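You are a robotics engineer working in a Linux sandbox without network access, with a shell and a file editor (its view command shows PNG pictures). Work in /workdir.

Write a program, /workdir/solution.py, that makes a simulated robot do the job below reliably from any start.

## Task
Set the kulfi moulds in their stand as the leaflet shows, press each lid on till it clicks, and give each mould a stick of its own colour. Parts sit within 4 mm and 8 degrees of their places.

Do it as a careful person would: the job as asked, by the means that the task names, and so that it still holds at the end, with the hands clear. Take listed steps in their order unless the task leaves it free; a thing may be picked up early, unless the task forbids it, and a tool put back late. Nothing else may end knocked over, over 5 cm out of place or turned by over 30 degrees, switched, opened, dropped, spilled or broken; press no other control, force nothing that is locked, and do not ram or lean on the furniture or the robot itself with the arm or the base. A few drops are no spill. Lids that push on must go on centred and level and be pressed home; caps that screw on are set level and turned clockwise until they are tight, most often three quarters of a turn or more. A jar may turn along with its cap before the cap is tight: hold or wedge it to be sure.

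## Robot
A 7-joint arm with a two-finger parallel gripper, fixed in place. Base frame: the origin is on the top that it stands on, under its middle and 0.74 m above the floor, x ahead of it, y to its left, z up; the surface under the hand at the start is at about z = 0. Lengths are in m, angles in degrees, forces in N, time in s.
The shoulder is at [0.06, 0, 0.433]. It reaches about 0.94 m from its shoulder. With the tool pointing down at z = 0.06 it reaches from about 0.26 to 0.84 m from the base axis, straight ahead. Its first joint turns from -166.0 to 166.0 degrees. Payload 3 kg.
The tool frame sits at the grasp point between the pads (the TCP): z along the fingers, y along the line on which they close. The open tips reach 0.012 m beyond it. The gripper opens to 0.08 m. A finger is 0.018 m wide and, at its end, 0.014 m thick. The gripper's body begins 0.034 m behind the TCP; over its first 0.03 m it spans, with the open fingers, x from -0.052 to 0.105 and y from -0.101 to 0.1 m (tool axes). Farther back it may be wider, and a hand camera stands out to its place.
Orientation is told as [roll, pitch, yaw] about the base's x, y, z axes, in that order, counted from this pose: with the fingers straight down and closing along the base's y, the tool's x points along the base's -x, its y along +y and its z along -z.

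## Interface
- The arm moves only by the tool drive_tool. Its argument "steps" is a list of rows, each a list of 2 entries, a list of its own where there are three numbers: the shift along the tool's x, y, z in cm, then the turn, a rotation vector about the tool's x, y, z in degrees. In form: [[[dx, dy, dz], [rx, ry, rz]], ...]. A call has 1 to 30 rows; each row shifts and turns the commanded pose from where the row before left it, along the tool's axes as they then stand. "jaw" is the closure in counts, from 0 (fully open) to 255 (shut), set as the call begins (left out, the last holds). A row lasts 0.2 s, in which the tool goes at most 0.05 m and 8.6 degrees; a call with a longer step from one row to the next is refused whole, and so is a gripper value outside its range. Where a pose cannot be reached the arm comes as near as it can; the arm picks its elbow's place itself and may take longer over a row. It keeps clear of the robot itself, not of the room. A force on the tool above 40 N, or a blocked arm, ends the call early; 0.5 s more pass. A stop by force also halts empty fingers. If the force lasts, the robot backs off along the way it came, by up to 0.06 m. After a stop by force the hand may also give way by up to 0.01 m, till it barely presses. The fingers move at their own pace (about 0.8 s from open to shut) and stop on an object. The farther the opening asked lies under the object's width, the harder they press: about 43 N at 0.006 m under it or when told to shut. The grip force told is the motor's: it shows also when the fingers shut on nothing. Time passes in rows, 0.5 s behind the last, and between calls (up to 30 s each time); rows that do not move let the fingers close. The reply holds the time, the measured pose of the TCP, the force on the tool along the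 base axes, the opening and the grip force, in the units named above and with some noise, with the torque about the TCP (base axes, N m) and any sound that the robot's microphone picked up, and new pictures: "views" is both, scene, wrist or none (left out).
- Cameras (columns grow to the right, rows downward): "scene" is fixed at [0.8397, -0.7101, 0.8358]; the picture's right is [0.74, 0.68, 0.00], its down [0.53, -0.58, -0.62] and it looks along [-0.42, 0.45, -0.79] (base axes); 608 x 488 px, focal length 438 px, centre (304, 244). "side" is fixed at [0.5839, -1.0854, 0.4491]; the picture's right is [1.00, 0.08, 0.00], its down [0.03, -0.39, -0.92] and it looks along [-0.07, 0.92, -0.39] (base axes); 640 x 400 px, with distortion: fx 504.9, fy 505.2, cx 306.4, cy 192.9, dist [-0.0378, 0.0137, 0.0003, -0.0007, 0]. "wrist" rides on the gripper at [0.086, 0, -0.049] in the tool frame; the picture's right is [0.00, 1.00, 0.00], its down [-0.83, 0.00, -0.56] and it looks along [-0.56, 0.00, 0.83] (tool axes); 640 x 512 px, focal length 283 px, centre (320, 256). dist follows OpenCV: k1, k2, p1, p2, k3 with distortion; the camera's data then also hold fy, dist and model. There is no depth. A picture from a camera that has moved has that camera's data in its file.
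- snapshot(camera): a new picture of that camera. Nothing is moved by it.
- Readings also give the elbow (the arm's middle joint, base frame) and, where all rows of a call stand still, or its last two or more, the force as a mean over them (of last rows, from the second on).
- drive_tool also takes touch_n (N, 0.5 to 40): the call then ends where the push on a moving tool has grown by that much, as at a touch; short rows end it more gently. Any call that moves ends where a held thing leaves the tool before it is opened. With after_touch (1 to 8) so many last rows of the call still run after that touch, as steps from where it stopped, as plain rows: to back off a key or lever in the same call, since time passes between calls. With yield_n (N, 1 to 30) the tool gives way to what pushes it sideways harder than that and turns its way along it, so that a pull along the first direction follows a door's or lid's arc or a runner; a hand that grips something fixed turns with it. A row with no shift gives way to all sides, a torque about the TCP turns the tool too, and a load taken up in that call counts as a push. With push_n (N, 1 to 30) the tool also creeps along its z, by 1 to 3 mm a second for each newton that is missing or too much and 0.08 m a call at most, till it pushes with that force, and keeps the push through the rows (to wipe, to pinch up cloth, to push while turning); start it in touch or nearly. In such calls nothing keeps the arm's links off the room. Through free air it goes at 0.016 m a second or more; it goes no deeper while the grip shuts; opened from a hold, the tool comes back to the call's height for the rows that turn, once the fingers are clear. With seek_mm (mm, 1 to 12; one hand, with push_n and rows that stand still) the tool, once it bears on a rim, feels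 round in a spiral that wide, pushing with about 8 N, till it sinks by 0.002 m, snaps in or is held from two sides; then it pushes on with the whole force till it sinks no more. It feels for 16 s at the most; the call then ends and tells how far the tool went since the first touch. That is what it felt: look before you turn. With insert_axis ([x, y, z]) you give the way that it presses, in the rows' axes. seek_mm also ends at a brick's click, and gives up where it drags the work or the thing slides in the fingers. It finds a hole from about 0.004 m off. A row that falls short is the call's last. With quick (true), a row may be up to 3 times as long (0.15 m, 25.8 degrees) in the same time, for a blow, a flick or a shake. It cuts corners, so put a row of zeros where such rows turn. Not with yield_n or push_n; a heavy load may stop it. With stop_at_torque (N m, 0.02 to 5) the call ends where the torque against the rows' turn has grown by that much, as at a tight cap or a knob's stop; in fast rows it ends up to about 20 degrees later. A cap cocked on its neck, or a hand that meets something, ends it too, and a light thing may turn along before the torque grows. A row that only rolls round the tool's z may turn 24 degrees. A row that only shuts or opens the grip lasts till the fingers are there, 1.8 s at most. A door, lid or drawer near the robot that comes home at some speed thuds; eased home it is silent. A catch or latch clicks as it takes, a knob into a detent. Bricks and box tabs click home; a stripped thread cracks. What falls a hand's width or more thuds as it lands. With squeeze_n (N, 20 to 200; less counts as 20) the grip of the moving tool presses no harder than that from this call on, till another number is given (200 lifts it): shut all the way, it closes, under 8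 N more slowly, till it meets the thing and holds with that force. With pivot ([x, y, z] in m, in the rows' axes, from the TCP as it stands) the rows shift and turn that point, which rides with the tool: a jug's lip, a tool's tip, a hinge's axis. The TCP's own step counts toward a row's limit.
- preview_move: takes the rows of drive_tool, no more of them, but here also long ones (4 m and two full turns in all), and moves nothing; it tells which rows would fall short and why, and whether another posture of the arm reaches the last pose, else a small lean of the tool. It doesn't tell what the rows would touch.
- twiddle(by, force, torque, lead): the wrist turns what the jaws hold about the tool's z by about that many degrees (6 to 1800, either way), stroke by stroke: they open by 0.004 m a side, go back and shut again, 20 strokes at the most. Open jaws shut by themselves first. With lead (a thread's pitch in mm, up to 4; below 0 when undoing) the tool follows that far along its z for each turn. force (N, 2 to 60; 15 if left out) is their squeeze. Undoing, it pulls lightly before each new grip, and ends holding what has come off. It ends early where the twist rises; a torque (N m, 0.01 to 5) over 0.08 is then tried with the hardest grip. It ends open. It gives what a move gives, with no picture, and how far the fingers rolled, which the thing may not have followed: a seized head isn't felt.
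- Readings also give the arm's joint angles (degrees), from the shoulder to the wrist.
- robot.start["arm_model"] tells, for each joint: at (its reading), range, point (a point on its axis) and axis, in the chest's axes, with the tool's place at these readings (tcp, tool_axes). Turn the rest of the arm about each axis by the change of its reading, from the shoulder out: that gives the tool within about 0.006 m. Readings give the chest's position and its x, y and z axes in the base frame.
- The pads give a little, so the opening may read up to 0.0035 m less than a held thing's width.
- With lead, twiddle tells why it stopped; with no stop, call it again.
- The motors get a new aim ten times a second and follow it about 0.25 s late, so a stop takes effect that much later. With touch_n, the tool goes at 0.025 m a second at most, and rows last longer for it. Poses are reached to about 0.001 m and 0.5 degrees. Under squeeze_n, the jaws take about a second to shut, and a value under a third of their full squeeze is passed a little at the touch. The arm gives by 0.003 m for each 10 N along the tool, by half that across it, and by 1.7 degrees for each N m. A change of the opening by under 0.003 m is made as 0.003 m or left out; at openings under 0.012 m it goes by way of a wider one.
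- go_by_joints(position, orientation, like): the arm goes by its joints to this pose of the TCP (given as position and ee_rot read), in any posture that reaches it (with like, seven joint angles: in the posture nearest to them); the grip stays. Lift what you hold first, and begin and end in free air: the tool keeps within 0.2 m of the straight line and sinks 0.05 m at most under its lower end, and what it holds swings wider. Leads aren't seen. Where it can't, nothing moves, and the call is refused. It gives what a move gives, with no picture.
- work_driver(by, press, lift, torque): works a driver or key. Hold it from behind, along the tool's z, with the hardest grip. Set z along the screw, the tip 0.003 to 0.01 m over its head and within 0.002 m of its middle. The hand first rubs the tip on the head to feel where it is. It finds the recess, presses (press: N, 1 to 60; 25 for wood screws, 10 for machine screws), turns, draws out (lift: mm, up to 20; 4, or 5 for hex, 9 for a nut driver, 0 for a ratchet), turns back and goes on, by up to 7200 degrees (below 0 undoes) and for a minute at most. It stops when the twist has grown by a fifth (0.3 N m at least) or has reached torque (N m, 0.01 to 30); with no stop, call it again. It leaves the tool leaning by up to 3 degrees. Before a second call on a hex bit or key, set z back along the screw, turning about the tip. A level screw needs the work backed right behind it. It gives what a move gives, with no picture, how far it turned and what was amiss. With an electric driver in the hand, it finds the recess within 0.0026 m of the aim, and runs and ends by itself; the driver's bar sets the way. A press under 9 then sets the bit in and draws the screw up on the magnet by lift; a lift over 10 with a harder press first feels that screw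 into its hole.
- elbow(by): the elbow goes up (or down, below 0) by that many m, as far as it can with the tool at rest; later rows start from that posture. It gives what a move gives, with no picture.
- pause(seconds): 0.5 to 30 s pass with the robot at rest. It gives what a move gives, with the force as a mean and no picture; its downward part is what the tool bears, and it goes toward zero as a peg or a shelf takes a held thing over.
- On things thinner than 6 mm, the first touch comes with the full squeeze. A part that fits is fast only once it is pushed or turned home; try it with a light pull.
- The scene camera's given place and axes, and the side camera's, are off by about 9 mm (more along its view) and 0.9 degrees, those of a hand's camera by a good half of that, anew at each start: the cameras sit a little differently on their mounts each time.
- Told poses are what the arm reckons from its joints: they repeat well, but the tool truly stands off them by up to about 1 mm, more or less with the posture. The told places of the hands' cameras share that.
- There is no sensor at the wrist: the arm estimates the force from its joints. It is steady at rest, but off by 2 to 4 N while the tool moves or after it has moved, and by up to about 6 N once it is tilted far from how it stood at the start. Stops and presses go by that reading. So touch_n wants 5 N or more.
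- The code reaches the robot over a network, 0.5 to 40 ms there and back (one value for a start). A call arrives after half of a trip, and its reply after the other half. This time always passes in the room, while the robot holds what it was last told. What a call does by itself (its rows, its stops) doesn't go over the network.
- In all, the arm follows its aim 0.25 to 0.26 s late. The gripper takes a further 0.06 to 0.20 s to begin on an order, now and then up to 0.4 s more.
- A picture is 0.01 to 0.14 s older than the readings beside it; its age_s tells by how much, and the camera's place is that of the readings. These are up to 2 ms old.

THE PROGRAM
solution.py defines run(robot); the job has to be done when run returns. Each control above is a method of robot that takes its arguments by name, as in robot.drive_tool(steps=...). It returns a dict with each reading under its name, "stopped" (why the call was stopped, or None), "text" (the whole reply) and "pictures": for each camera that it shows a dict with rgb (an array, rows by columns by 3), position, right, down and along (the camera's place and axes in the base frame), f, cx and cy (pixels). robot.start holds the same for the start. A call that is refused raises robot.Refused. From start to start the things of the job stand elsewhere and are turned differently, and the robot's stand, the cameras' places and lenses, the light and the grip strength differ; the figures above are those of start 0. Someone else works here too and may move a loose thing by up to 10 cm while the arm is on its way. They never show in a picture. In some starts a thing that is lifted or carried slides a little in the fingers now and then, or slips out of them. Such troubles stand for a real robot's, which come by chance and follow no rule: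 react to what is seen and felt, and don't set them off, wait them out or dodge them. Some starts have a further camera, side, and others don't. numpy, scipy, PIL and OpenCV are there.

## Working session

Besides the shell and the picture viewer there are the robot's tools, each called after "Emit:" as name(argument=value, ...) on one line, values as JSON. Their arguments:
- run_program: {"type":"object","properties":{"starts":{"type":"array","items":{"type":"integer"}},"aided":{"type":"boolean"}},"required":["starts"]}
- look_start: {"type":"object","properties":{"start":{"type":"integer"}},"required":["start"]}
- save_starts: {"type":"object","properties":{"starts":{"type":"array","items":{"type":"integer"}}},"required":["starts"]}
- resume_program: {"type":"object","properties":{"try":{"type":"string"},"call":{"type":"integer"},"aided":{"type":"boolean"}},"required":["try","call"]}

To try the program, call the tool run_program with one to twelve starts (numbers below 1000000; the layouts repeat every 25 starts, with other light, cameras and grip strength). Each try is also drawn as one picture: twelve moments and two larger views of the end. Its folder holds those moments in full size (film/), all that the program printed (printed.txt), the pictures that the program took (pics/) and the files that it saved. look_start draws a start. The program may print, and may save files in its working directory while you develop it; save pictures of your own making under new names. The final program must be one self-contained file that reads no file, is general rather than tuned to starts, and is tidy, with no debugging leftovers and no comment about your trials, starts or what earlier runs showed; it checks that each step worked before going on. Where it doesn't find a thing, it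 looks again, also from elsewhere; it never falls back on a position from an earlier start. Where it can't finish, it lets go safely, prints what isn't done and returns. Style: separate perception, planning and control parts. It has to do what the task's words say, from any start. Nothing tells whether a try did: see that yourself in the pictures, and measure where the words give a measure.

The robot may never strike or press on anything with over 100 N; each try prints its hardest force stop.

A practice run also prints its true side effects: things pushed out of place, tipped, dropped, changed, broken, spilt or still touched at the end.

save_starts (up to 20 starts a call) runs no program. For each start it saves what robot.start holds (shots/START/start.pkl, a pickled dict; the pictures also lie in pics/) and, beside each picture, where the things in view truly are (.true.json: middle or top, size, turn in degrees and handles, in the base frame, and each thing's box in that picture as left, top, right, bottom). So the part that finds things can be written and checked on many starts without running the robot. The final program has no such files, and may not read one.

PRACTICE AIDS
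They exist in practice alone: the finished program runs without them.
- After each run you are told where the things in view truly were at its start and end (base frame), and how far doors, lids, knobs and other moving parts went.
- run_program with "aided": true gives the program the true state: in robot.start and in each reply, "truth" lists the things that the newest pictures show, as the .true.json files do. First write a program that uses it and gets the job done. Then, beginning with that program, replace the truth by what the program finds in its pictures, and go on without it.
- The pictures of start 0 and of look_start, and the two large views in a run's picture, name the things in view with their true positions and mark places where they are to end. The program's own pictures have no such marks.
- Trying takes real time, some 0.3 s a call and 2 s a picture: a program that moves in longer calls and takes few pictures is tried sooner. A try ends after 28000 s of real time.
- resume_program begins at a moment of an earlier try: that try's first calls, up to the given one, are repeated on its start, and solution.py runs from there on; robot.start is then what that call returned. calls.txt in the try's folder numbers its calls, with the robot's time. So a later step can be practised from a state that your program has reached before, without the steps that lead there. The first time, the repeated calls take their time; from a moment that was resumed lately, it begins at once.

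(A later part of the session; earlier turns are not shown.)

```bash
cd /workdir && cat src/p0_head.py && cat src/p4_job.py
```

```text
"""Set the kulfi moulds in their stand as the leaflet shows, press a lid on each and add its stick.

Parts: the kit and its geometry, perception, planning, control, and the job itself.
Lengths are in metres, angles in degrees, places in the base frame unless said otherwise.
"""
import copy
from collections import Counter
from dataclasses import dataclass, field, replace
from itertools import islice, product

import cv2
import numpy as np
from scipy.optimize import least_squares
from scipy.spatial.transform import Rotation

# ======================================================================================
# The kit and its geometry
# ======================================================================================

COLOURS = ("pink", "yellow", "green")
UP = np.array([0.0, 0.0, 1.0])
TOOL_DOWN = np.diag([-1.0, 1.0, -1.0])
CAMERA_PLACE = np.array([0.086, 0.0, -0.049])

MOULD_HEIGHT, MOULD_RADIUS, MOULD_FOOT_RADIUS = 0.075, 0.0208, 0.0138
LID_HEIGHT, LID_RADIUS, LID_ROOF, BOSS_HEIGHT, BOSS_RADIUS = 0.012, 0.0247, 0.003, 0.004, 0.0088
STICK_LENGTH, HANDLE_LENGTH, HANDLE_RADIUS, SHAFT_RADIUS = 0.104, 0.044, 0.006, 0.0028
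HEIGHT = {"mould": MOULD_HEIGHT, "lid": LID_HEIGHT, "stick": STICK_LENGTH}
RADIUS = {"mould": MOULD_RADIUS, "lid": LID_RADIUS, "stick": HANDLE_RADIUS}

STAND_HALF, STAND_TOP, STAND_FLOOR = np.array([0.105, 0.070]), 0.048, 0.008
HOLE_RADIUS, HOLE_PITCH = 0.0191, 0.068
TRAY_FLOOR, TRAY_RIM, TRAY_BAR, TRAY_WALL = 0.008, 0.014, 0.044, 0.0055
TRAY_LOW, TRAY_HIGH = np.array([-0.12, -0.1]), np.array([0.12, 0.093])
TRAY_PITCH, LID_ROW, STICK_ROW = 0.078, -0.070, 0.062
PLATE_LOW, PLATE_HIGH = (-0.3, -0.135, 0.072), (0.151, 0.22, 0.10)
SHEET_WIDTH, SHEET_HEIGHT, SHEET_SLOPE = 0.42, 0.297, 60.0


def turn(axis, angle):
    return Rotation.from_euler(axis, angle, degrees=True).as_matrix()


def unit(vector):
    return vector / np.linalg.norm(vector, axis=-1, keepdims=True)


def dot(a, b):
    return (a * b).sum(-1)


def azimuth(vector):
    return float(np.degrees(np.arctan2(vector[1], vector[0])))


def wrap(angle):
    return (angle + 180.0) % 360.0 - 180.0


def axes_along(axis):
    """The axes that the least rotation of the vertical onto this direction gives; there may be many at once."""
    level = np.hypot(axis[..., 0], axis[..., 1]) + 1e-12
    hinge = np.cross(UP, axis + [1e-12, 0.0, 0.0]) / level[..., None]
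    return Rotation.from_rotvec(hinge * np.arctan2(level, axis[..., 2])[..., None]).as_matrix()


def tilt_of(direction):
    return float(np.degrees(np.arccos(np.clip(direction[2], -1, 1))))


def at_height(point, z):
    return np.array([point[0], point[1], z])


def apart(a, b):
    """The distance of two places as seen from above."""
    return float(np.hypot(a[0] - b[0], a[1] - b[1]))


@dataclass
class Pose:
    """A frame: its origin, and its axes as columns."""
    p: np.ndarray
    R: np.ndarray

    def outward(self, points):
        return self.p + np.asarray(points, float) @ self.R.T

    def inward(self, points):
        return (np.asarray(points, float) - self.p) @ self.R

    def then(self, inner):
        """The frame that stands at inner within this one."""
        return Pose(self.outward(inner.p), self.R @ inner.R)

    def inverse(self):
        return Pose(-self.p @ self.R, self.R.T)

    def shifted(self, shift):
        return Pose(self.p + shift, self.R)

    def raised(self, height):
        return self.shifted(height * UP)

    @property
    def yaw(self):
        return azimuth(self.R[:, 0])


ORIGIN = Pose(np.zeros(3), np.eye(3))


def angle_between(a, b):
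    return float(np.degrees(Rotation.from_matrix(a.R.T @ b.R).magnitude()))


def on_bench(place, yaw):
    return Pose(at_height(place, 0.0), turn("z", yaw))


def tool_axes(heading, lean=0.0):
    """Fingers down, closing across the heading, their tips leaning ahead; the camera is behind."""
    return turn("z", heading) @ turn("y", -lean) @ TOOL_DOWN


def told_pose(reading):
    return Pose(np.array(reading["position"], float), turn("xyz", reading["ee_rot"]) @ TOOL_DOWN)


@dataclass(eq=False)
class Part:
    """A mould, lid or stick: the middle of its upper face (a lid's without the boss), and its axes, z upward.

    While a pose is searched for, top and axes may hold many at once.
    """
    kind: str
    colour: str
    top: np.ndarray
    axes: np.ndarray = field(default_factory=lambda: np.eye(3))
    doubtful: bool = False

    @property
    def frame(self):
        return Pose(self.top, self.axes)

    @property
    def middle(self):
        return self.top - self.axes[..., 2] * HEIGHT[self.kind] / 2

    @property
    def tilt(self):
        return tilt_of(self.axes[:, 2])

    @property
    def points(self):
        return self.frame.outward(part_points(self.kind))

    def moved(self, shift):
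        return replace(self, top=self.top + shift)

    def laid(self, middle, axis):
        return replace(self, top=middle + axis * HEIGHT[self.kind] / 2, axes=axes_along(axis))

    def __str__(self):
        return f"{self.colour} {self.kind}"


@dataclass
class Pinch:
    """How the fingers take a part: how far from its top, its thickness there, and their opening.

    They close across its axis or from end to end, and may stop short of their full depth by so much.
    """
    depth: float
    thickness: float
    opening: float
    shortfall: float
    endwise: bool = False


@dataclass
class Hold:
    """A part in the fingers: its top in the tool's frame, and the lean and roll of the tool against it."""
    part: Part
    pinch: Pinch
    top: np.ndarray
    lean: float
    roll: float = 0.0

    @property
    def frame(self):
        return Pose(self.top, tool_axes(0.0, self.lean).T @ turn("x", self.roll))

    def carried(self, tool):
        """The part where it is with the tool at this pose."""
        frame = tool.then(self.frame)
        return replace(self.part, top=frame.p, axes=frame.R)

    def tool_pose(self, top, heading):
        """Where the tool has to be for the part to stand upright with its top here."""
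        return Pose(top, turn("z", heading)).then(self.frame.inverse())


@dataclass(eq=False)
class Socket:
    """One place in the stand; row 0 is the back row, column 0 the left one."""
    row: int
    column: int
    colour: str = None
    parts: dict = field(default_factory=dict)
    clicked: bool = False

    @property
    def uppermost(self):
        return next(reversed(self.parts.values()), None)

    @property
    def due(self):
        return next((kind for kind in HEIGHT if kind not in self.parts), None)

    def colour_of(self, kind):
        return "white" if kind == "lid" else self.colour

    def takes(self, part):
        return part.kind == self.due and part.colour == self.colour_of(part.kind)

    @property
    def local(self):
        return np.array([self.column - 1.0, 0.5 - self.row, 0.0]) * HOLE_PITCH

    def __str__(self):
        return f"{('back', 'front')[self.row]} {('left', 'middle', 'right')[self.column]} place"


@dataclass
class Bench:
    """What is known of the things. The y axes of stand, trays and leaflet point to the back."""
    stand: Pose = None
    leaflet: Pose = None
    trays: list = field(default_factory=list)
    loose: list = field(default_factory=list)
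    sockets: list = field(default_factory=list)
    attempts: list = field(default_factory=list)

    def parts(self):
        return self.loose + self.placed()

    def placed(self):
        return [part for socket in self.sockets for part in socket.parts.values()]

    def grips_tried(self, part):
        return [grip for top, grip in self.attempts if np.linalg.norm(top - part.top) < 0.008]

    def lacking(self, held=None):
        """The kinds and colours of which fewer loose parts are known for sure than the places still need."""
        wanted = Counter((kind, socket.colour_of(kind)) for socket in self.sockets for kind in HEIGHT
                         if kind not in socket.parts)
        known = [part for part in self.loose if not part.doubtful] + ([held] if held else [])
        return list(wanted - Counter((part.kind, part.colour) for part in known))

    def move_stand(self, stand):
        for part in self.placed():
            part.top = stand.outward(self.stand.inward(part.top))
        self.stand = stand
        return self


def hull_points(low, high, low_end=None, high_end=None, spacing=0.006):
    """Points on a block whose (x, y) bounds go from low..high to low_end..high_end along z."""
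    counts = [int(np.ceil(abs(b - a) / spacing)) + 1 for a, b in zip(low, high)]
    grid = np.stack(np.meshgrid(*[np.linspace(0, 1, n) for n in counts]), -1).reshape(-1, 3)
    grid = grid[((grid == 0) | (grid == 1)).any(1)]
    start, stop = np.tile(low, (len(grid), 1)), np.tile(high, (len(grid), 1))
    if low_end is not None:
        start[:, :2] += grid[:, 2:] * np.subtract(low_end, low[:2])
        stop[:, :2] += grid[:, 2:] * np.subtract(high_end, high[:2])
    return start + grid * (stop - start)


def ring_points(radius, heights, count=24):
    angles = np.linspace(0, 2 * np.pi, count, endpoint=False)
    return np.concatenate([np.c_[r * np.cos(angles), r * np.sin(angles), np.full(count, z)]
                           for r, z in np.broadcast(radius, heights)])


FINGER_TIP, FINGER_HALF_WIDTH, FULL_OPENING = 0.012, 0.009, 0.08
HAND_BODY = np.concatenate([
    hull_points((-0.029, -0.103, -0.115), (0.029, 0.103, -0.034), (-0.019, -0.101), (0.019, 0.101), 0.009),
    hull_points((-0.052, -0.017, -0.082), (-0.030, 0.017, -0.043), spacing=0.009),
    hull_points((-0.013, -0.014, -0.013), (0.013, 0.014, 0.013), spacing=0.009) @ turn("y", -34).T
    + [0.089, 0.0, -0.062],
    np.linspace([0.03, 0.0, -0.098], [0.08, 0.0, -0.070], 7),
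    ring_points(0.046, np.arange(-0.24, -0.10, 0.02))])
FINGER = np.concatenate([
    hull_points((-0.009, 0.0, -0.007), (0.009, 0.014, FINGER_TIP), (-0.009, 0.0), (0.009, 0.012), 0.005),
    hull_points((-0.0105, 0.008, -0.027), (0.0105, 0.026, -0.007), (-0.009, 0.0), (0.009, 0.014), 0.007)])


def finger_points(opening):
    finger = FINGER + [0.0, opening / 2, 0.0]
    return np.concatenate([finger, finger * [1, -1, 1]])


def hand_points(opening):
    return np.concatenate([HAND_BODY, finger_points(opening)])


def part_points(kind):
    """Points on a part, counted from its top."""
    if kind == "mould":
        return ring_points(np.linspace(MOULD_RADIUS, MOULD_FOOT_RADIUS, 6), np.linspace(0, -MOULD_HEIGHT, 6), 16)
    if kind == "lid":
        return ring_points(LID_RADIUS, [0.0, -LID_HEIGHT])
    heights = np.linspace(0, -STICK_LENGTH, 13)
    return ring_points(np.where(heights > -HANDLE_LENGTH, HANDLE_RADIUS, SHAFT_RADIUS), heights, 8)


def sheet_frame(leaflet):
    """The leaflet's face: the origin in the middle of its lower edge, y up the slope."""
    return Pose(leaflet.p, leaflet.R @ turn("x", SHEET_SLOPE))


class Trouble(Exception):
    """A step did not work."""



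# ======================================================================================
# The job
# ======================================================================================

SQUEEZE, GUARD, TOUCH, LID_PRESS, STICK_PRESS = 30, 8, 6, 30, 15
ABOVE = {"mould": 0.052, "lid": 0.036, "stick": 0.072}
PATIENCE = 10
SURVEY_SPOTS = [(-0.25, 0.0, 90), (0.25, 0.0, 90), (0.0, 0.05, 90), (-0.25, 0.0, 0), (0.25, 0.0, 180),
                (-0.15, -0.15, 90), (0.15, -0.15, 90), (-0.40, 0.0, 180), (0.40, 0.0, 0)]
SEARCH_SPOTS = [(x, y, 0.03) for x in (-0.44, -0.22, 0.0, 0.22, 0.44) for y in (-0.27, -0.08, 0.1)]


class Job:
    def __init__(self, robot):
        self.arm = Arm(robot)
        self.bench = Bench(sockets=[Socket(row, column) for row in (0, 1) for column in range(3)])
        self.mount_error = ORIGIN
        self.hold = None
        self.goal = None
        self.placings = 0
        self.last_seen = None

    # ---- looking round ----

    def look(self):
        return View(self.arm.picture(), self.mount_error)

    def past_hold(self, view):
        """The view less what the held part hides."""
        return view.less([self.hold.carried(view.tool).points])

    def look_round(self, target, distance):
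        views = []
        for pose in plan_sights(self.bench, target, distance):
            self.arm.fly_to(pose)
            views.append(self.look())
        return views

    def look_at(self, target, distance, wish):
        """A view of a target, or None if the hand can't get to see it; a held part stays upright."""
        arm = self.arm
        for heading, pose in plan_views(self.bench, target, distance, wish, self.hold):
            if self.hold is None:
                arm.fly_to(pose)
                return self.look()
            arm.rise(TRANSIT)
            way = carry_way(arm.aim, arm.heading, pose, heading)
            if arm.can_drive(way):
                arm.move(way)
                return self.past_hold(self.look())
        return None

    def search_stand(self):
        for pose in OVERVIEWS:
            self.arm.fly_to(pose)
            stand = find_stand(self.look(), self.bench)
            if stand is not None:
                return self.bench.move_stand(stand).stand
        raise Trouble("the stand was not found")

    def calibrate_camera(self, rise):
        """Look at the stand from all sides to learn how the camera sits on the hand; return those views."""
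        stand = self.search_stand()
        outward = azimuth(stand.p - SHOULDER)
        offsets = sorted(np.clip((stand.yaw + 90 * k - outward + 135) % 360 - 135, -110, 200) for k in range(4))
        readings = []
        for offset in offsets:
            lengthwise = abs(wrap(2 * (outward + offset - stand.yaw))) < 90
            pose = Pose(at_height(stand.p, rise + (0.22 if lengthwise else 0.30)), tool_axes(outward + offset))
            if posture(pose) is not None:
                self.arm.fly_to(pose)
                readings.append(self.arm.picture())
        views = [View(reading, self.mount_error) for reading in readings]
        self.bench.stand, self.mount_error = calibrate(views, self.bench)
        return [View(reading, self.mount_error) for reading in readings]

    def study_leaflet(self, views):
        """Find the leaflet, which tells the stand's back from its front, and read its plan."""
        bench = self.bench
        sides = [bench.stand, on_bench(bench.stand.p, bench.stand.yaw + 180)]
        found = [(*find_leaflet(max(views, key=lambda view: view.camera.R[:, 2] @ side.R[:, 1]), bench.sockets, side),
                  side) for side in sides]
        score, leaflet, bench.stand = max(found, key=lambda entry: entry[0])
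        if score < SURE:
            raise Trouble("the leaflet was not found")
        bench.leaflet = leaflet
        plan = sheet_frame(bench.leaflet).outward(PLAN_MIDDLE + [0.0, 0.0, 0.02])
        for distance, heading in ((0.19, 90), (0.22, 115), (0.22, 65)):
            view = self.look_at(plan, distance, bench.leaflet.yaw + heading)
< truncated lines 417-433 >
... for part in bench.loose:
            part.doubtful = astray(bench, part)

    def survey(self):
        """Learn where everything is; each new attempt looks from a little higher."""
        self.arm.rise(0.40)
        self.arm.set_jaws(FULL_OPENING)
        for rise in (0.0, 0.03, 0.06, 0.09):
            try:
                self.study_leaflet(self.calibrate_camera(rise))
                return self.survey_parts()
            except Trouble as trouble:
                print(f"Looking again: {trouble}")
                self.bench.stand = None
        raise Trouble("the things were not found")

    def examine(self, part):
        """Look closely at a part that is in doubt, and record how it really lies, if it is there at all."""
        bench = self.bench
        views = self.look_round(at_height(part.middle, max(part.middle[2], 0.01)), 0.20)
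        found = find_stray(views, bench, part, part.middle, 0.045) if len(views) > 1 else None
        bench.loose.remove(part)
        if found is not None:
            found.doubtful = False
            home = next((socket for socket in bench.sockets if is_home(bench, found, socket)), None)
            if home is None:
                bench.loose.append(found)
            else:
                home.parts[found.kind] = Part(found.kind, found.colour, seat_of(bench, home, found.kind))

    def clear_doubts(self):
        for part in [part for part in self.bench.loose if part.doubtful]:
            self.examine(part)

    def search_lacking(self):
        """Search for the parts that are missing, outward from where the last one was lost."""
        bench = self.bench
        origin = at_height(bench.stand.p if self.last_seen is None else self.last_seen, 0.03)
        for spot in [origin] + sorted(bench.stand.outward(SEARCH_SPOTS), key=lambda spot: apart(spot, origin)):
            views = self.look_round(spot, 0.27) if bench.lacking() else []
            for kind, colour in bench.lacking() if len(views) > 1 else []:
                part = find_stray(views, bench, Part(kind, colour, spot, doubtful=True), spot, 0.15, 0.25)
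                if part is not None:
                    bench.loose.append(part)
                    self.examine(part)

    def call_in_doubt(self, socket):
        part = socket.parts.pop(socket.uppermost.kind)
        self.bench.loose.append(replace(part, doubtful=True))

    def inspect_stand(self):
        """Find the stand anew; the parts that no view shows in their places are called in doubt."""
        bench, sightings = self.bench, 0
        unseen = [socket for socket in bench.sockets if socket.parts]
        distance, wish = (0.25, bench.stand.yaw + 90) if self.hold is None else (0.42, self.arm.heading)
        for heading in (wish, wish + 90, wish - 90):
            view = self.look_at(at_height(bench.stand.p, 0.08), distance, heading)
            stand = view and find_stand(view, bench)
            if stand:
                bench.move_stand(stand)
                sightings += 1
                unseen = [socket for socket in unseen if locate([view], bench, socket.uppermost) is None]
                if not unseen:
                    return
        if self.hold is None and sightings:
            for socket in unseen:
                self.call_in_doubt(socket)

    # ---- taking a part ----

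    def choose_move(self):
        """The next part, its place and a grasp for it; the hand is then at that grasp's entry."""
        arm, bench, waiting = self.arm, self.bench, next_sockets(self.bench)

        def hardship(part):
            return len(bench.grips_tried(part)) // 2 - astray(bench, part) + abs(apart(part.top, SHOULDER) - 0.52)

        for part in sorted((part for part in bench.loose if not part.doubtful), key=hardship):
            sockets = [socket for socket in waiting if socket.takes(part)]
            for grasp, socket in islice(plan_moves(bench, part, sockets), 6 if sockets else 0):
                bench.attempts.append((part.top, grasp.full))
                down = way_up(grasp.entry, TRANSIT)[::-1]
                arm.fly_to(down[0])
                if arm.can_drive(down + [grasp.hover, grasp.grip, grasp.hover, grasp.entry]):
                    arm.move(down[1:], step=0.045)
                    return part, socket, grasp
        raise Trouble(f"no {waiting[0].due} for the {waiting[0]} was found in reach")

    def follow(self, part, grasp, views):
        """The grasp for the part as the views now show it."""
        bench = self.bench
        take_stock(bench, views[-1])
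        if part in bench.loose and share_in_sight(views[-1], bench, part) < 0.5:
            return grasp
        top = locate(views, bench, part) if part in bench.loose else None
        if top is None:
            part.doubtful = True
            raise Trouble(f"the {part} is no longer where it was")
        part.top, grasp = top, grasp.at(top)
        if room_to_grip(obstacles(bench, [part]), grasp.grip, grasp.hover, grasp.hold.pinch) < -0.001:
            raise Trouble(f"the way to the {part} is no longer free")
        return grasp

    def grips(self, hold):
        return 0.6 * hold.pinch.thickness < self.arm.width < hold.pinch.thickness + 0.0035

    def close_on(self, part, grasp):
        arm = self.arm
        if arm.descend(grasp.grip, TOUCH, 0.007, grasp.outward) > 0.0055:
            raise Trouble(f"the fingers did not get down to the {part}")
        if arm.reading["stopped"]:
            arm.move([arm.aim.shifted(0.0007 * grasp.outward)])
        arm.set_jaws(0.0, squeeze_n=SQUEEZE)
        if not self.grips(grasp.hold):
            arm.set_jaws(grasp.hold.pinch.opening)
            raise Trouble(f"the fingers missed the {part}")

    def deepen_grip(self, part, grasp):
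        """Slide a lid that is only pinched away from what stops the fingers, and take it again in full."""
        arm = self.arm
        shift = plan_slide(part, obstacles(self.bench, [part]), grasp.full)
        if shift is not None and arm.can_drive([grasp.full.shifted(shift)]):
            arm.move([grasp.grip.shifted(shift + (arm.aim.p - grasp.grip.p)[2] * UP)], step=0.006)
            part.top = part.top + shift
            arm.set_jaws(grasp.hold.pinch.opening)
            self.close_on(part, replace(grasp, grip=grasp.full.shifted(shift), hover=grasp.hover.shifted(shift)))

    def pick(self, part, grasp):
        arm, self.last_seen = self.arm, part.middle
        arm.set_jaws(grasp.hold.pinch.opening)
        views = [self.look()]
        grasp = self.follow(part, grasp, views)
        try:
            arm.move([grasp.entry, grasp.hover], touch_n=GUARD)
            views.append(self.look())
            grasp = self.follow(part, grasp, views)
            part.doubtful = True
            arm.move([grasp.hover], touch_n=GUARD)
            self.close_on(part, grasp)
            if only_pinched(part, arm.pose, grasp.full):
                self.deepen_grip(part, grasp)
            self.bench.loose.remove(part)
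            top = arm.pose.inward(part.top) * [1, 0, 1] + grasp.hold.top * [0, 1, 0]
            self.hold, self.placings = replace(grasp.hold, top=top), 0
        finally:
            depth = (grasp.hover.p - arm.aim.p) @ grasp.outward
            if depth > 0:
                arm.move([arm.aim.shifted(depth * grasp.outward)], step=0.012)
            arm.move([grasp.entry])

    # ---- setting a part in its place ----

    def carry_over(self, socket):
        """Bring the held part over its place; return the heading with which it is to go down."""
        arm, hold = self.arm, self.hold
        top = seat_of(self.bench, socket, hold.part.kind)
        arm.rise(CRUISE[hold.part.kind])
        for heading in plan_placings(self.bench, hold, socket, arm.aim, arm.heading):
            way = carry_way(arm.aim, arm.heading, lookout(hold, top, heading), heading)
            if arm.can_drive(way + [hold.tool_pose(top, heading)]):
                arm.move(way)
                return heading
        raise Trouble(f"no way was found for the {hold.part}")

    def take_aim(self, socket, heading, views):
        """The tool's pose for the held part to be home, by a new look at the part and at its place."""
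        bench, kind, view = self.bench, self.hold.part.kind, self.look()
        hold = find_held(view, self.hold) if self.grips(self.hold) else None
        if hold is None:
            raise Trouble(f"the {self.hold.part} is not seen in the fingers")
        self.hold = hold
        views.append(self.past_hold(view))
        below = socket.uppermost
        if below is not None and share_in_sight(views[-1], bench, below) > 0.35:
            top = locate(views, bench, below)
            if top is None:
                raise Trouble(f"the {below} in the {socket} is not seen")
            below.top = top
        elif stand_view(views[-1], bench).in_sight(bench.stand.outward(stand_curves([]))) > 0.2:
            stand = confirm_stand(views[-1], bench)
            if stand is None or below is not None and apart(stand.p, bench.stand.p) > 0.003:
                raise Trouble("the stand is no longer where it was")
            if below is None:
                bench.move_stand(stand)
        return hold.tool_pose(seat_of(bench, socket, kind), heading)

    def lower(self, seat):
        """Go down till the touch; tell how far above the seat that is."""
        return self.arm.descend(seat.raised(-0.003), TOUCH, 0.011) - 0.003

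    def check_grip(self):
        if not self.grips(self.hold):
            raise Trouble(f"the {self.hold.part} left the fingers")

    def press(self, seat, force, rows, **options):
        self.check_grip()
        self.arm.press(force, rows, **options)
        return self.arm.pose.p[2] - seat.p[2]

    def seat_mould(self, seat):
        if self.lower(seat) > 0.003 and self.press(seat, 10, 4, seek_mm=4) > 0.003:
            raise Trouble("a mould did not go down in its place")

    def seat_lid(self, seat):
        clicks = self.arm.clicks
        if self.lower(seat) > 0.0055 and self.press(seat, 10, 4, seek_mm=4) > 0.0055:
            raise Trouble("a lid did not go over its mould's rim")
        for force in (LID_PRESS - 2, LID_PRESS):
            if self.arm.clicks == clicks:
                self.press(seat, force, 8)
        if self.arm.clicks == clicks:
            raise Trouble("a lid did not click")

    def seat_stick(self, seat):
        self.arm.descend(seat.raised(0.052), TOUCH, 0.014)
        if self.arm.reading["stopped"] and self.press(seat, 8, 5) > 0.052:
            raise Trouble("a stick missed its lid's hole")
        if self.lower(seat) > 0.002 and self.press(seat, STICK_PRESS, 16) > 0.008:
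            raise Trouble("a stick did not go home")

    def place(self, socket):
        arm, part, views = self.arm, self.hold.part, []
        self.placings += 1
        heading = self.carry_over(socket)
        seat = self.take_aim(socket, heading, views)
        arm.move([Pose(at_height(seat.p, arm.aim.p[2]), seat.R), seat.raised(ABOVE[part.kind])], touch_n=GUARD)
        seat = self.take_aim(socket, heading, views)
        arm.move([seat.raised(ABOVE[part.kind])])
        {"mould": self.seat_mould, "lid": self.seat_lid, "stick": self.seat_stick}[part.kind](seat)
        socket.clicked |= part.kind == "lid"
        part = socket.parts[part.kind] = Part(part.kind, part.colour, seat_of(self.bench, socket, part.kind))
        self.let_go()
        top = locate([self.look()], self.bench, part)
        if top is None or apart(top, part.top) > 0.004:
            self.call_in_doubt(socket)
            raise Trouble(f"the {part} is not seen in the {socket}")
        part.top = top

    def let_go(self):
        self.arm.set_jaws(self.hold.pinch.opening)
        self.hold, self.last_seen = None, self.arm.pose.p
        self.arm.move([self.arm.aim.raised(0.05)], step=0.017)

    def set_down(self):
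        """Set the held part on a free spot, from where it can be taken better."""
        arm = self.arm
        arm.rise(CRUISE[self.hold.part.kind])
        for heading, over, rest in islice(plan_rests(self.bench, self.hold, arm.aim, arm.heading), 20):
            way = carry_way(arm.aim, arm.heading, over, heading)
            if arm.can_drive(way + [rest]):
                arm.move(way)
                arm.drive([rest.raised(0.02)], touch_n=GUARD)
                if not arm.reading["stopped"]:
                    arm.descend(rest.raised(-0.002), TOUCH, 0.012)
                self.check_grip()
                self.bench.loose.append(replace(self.hold.carried(arm.pose), doubtful=True))
                return self.let_go()
        raise Trouble(f"no spot was found for the {self.hold.part}")

    # ---- the whole ----

    def undone(self):
        return [f"no {kind} in the {socket}" for kind in HEIGHT for socket in self.bench.sockets
                if kind not in socket.parts]

    def reorient(self):
        """See anew how things stand."""
        self.arm.rise(CRUISE["stick"])
        if self.hold is not None and not self.grips(self.hold):
            self.hold, self.last_seen = None, self.arm.pose.p
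        if self.hold is None:
            self.arm.set_jaws(FULL_OPENING)
            self.clear_doubts()
        self.inspect_stand()
        if self.hold is None:
            self.clear_doubts()
            self.search_lacking()

    def step(self):
        """Do the next thing that is due."""
        if self.hold is None:
            part, self.goal, grasp = self.choose_move()
            self.pick(part, grasp)
        if self.goal is None or self.placings >= 2 and self.hold.part.kind != "stick":
            self.set_down()
            self.clear_doubts()
        else:
            self.place(self.goal)

    def work(self):
        """Go on till all is done and seen to be, or till try after try brings nothing."""
        fewest, fruitless, unsure = len(self.undone()), 0, bool(self.bench.lacking())
        while fruitless < PATIENCE:
            try:
                if unsure or not self.undone():
                    self.reorient()
                if not self.undone():
                    return
                self.step()
                unsure = False
            except (Trouble, self.arm.robot.Refused) as trouble:
                print(f"Looking again: {trouble}")
                unsure = True
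            fruitless = 0 if len(self.undone()) < fewest else fruitless + 1
            fewest = min(fewest, len(self.undone()))

    def finish(self):
        """End with an empty hand, clear of everything."""
        if self.hold is not None and self.grips(self.hold):
            self.set_down()
        self.arm.rise(TRANSIT)


def run(robot):
    job = Job(robot)
    for stage in ((job.survey, job.work), (job.finish,)):
        try:
            for action in stage:
                action()
        except (Trouble, robot.Refused) as trouble:
            print(f"Stopped: {trouble}")
    print("Not done: " + "; ".join(job.undone()) if job.undone() else "Done.")
```

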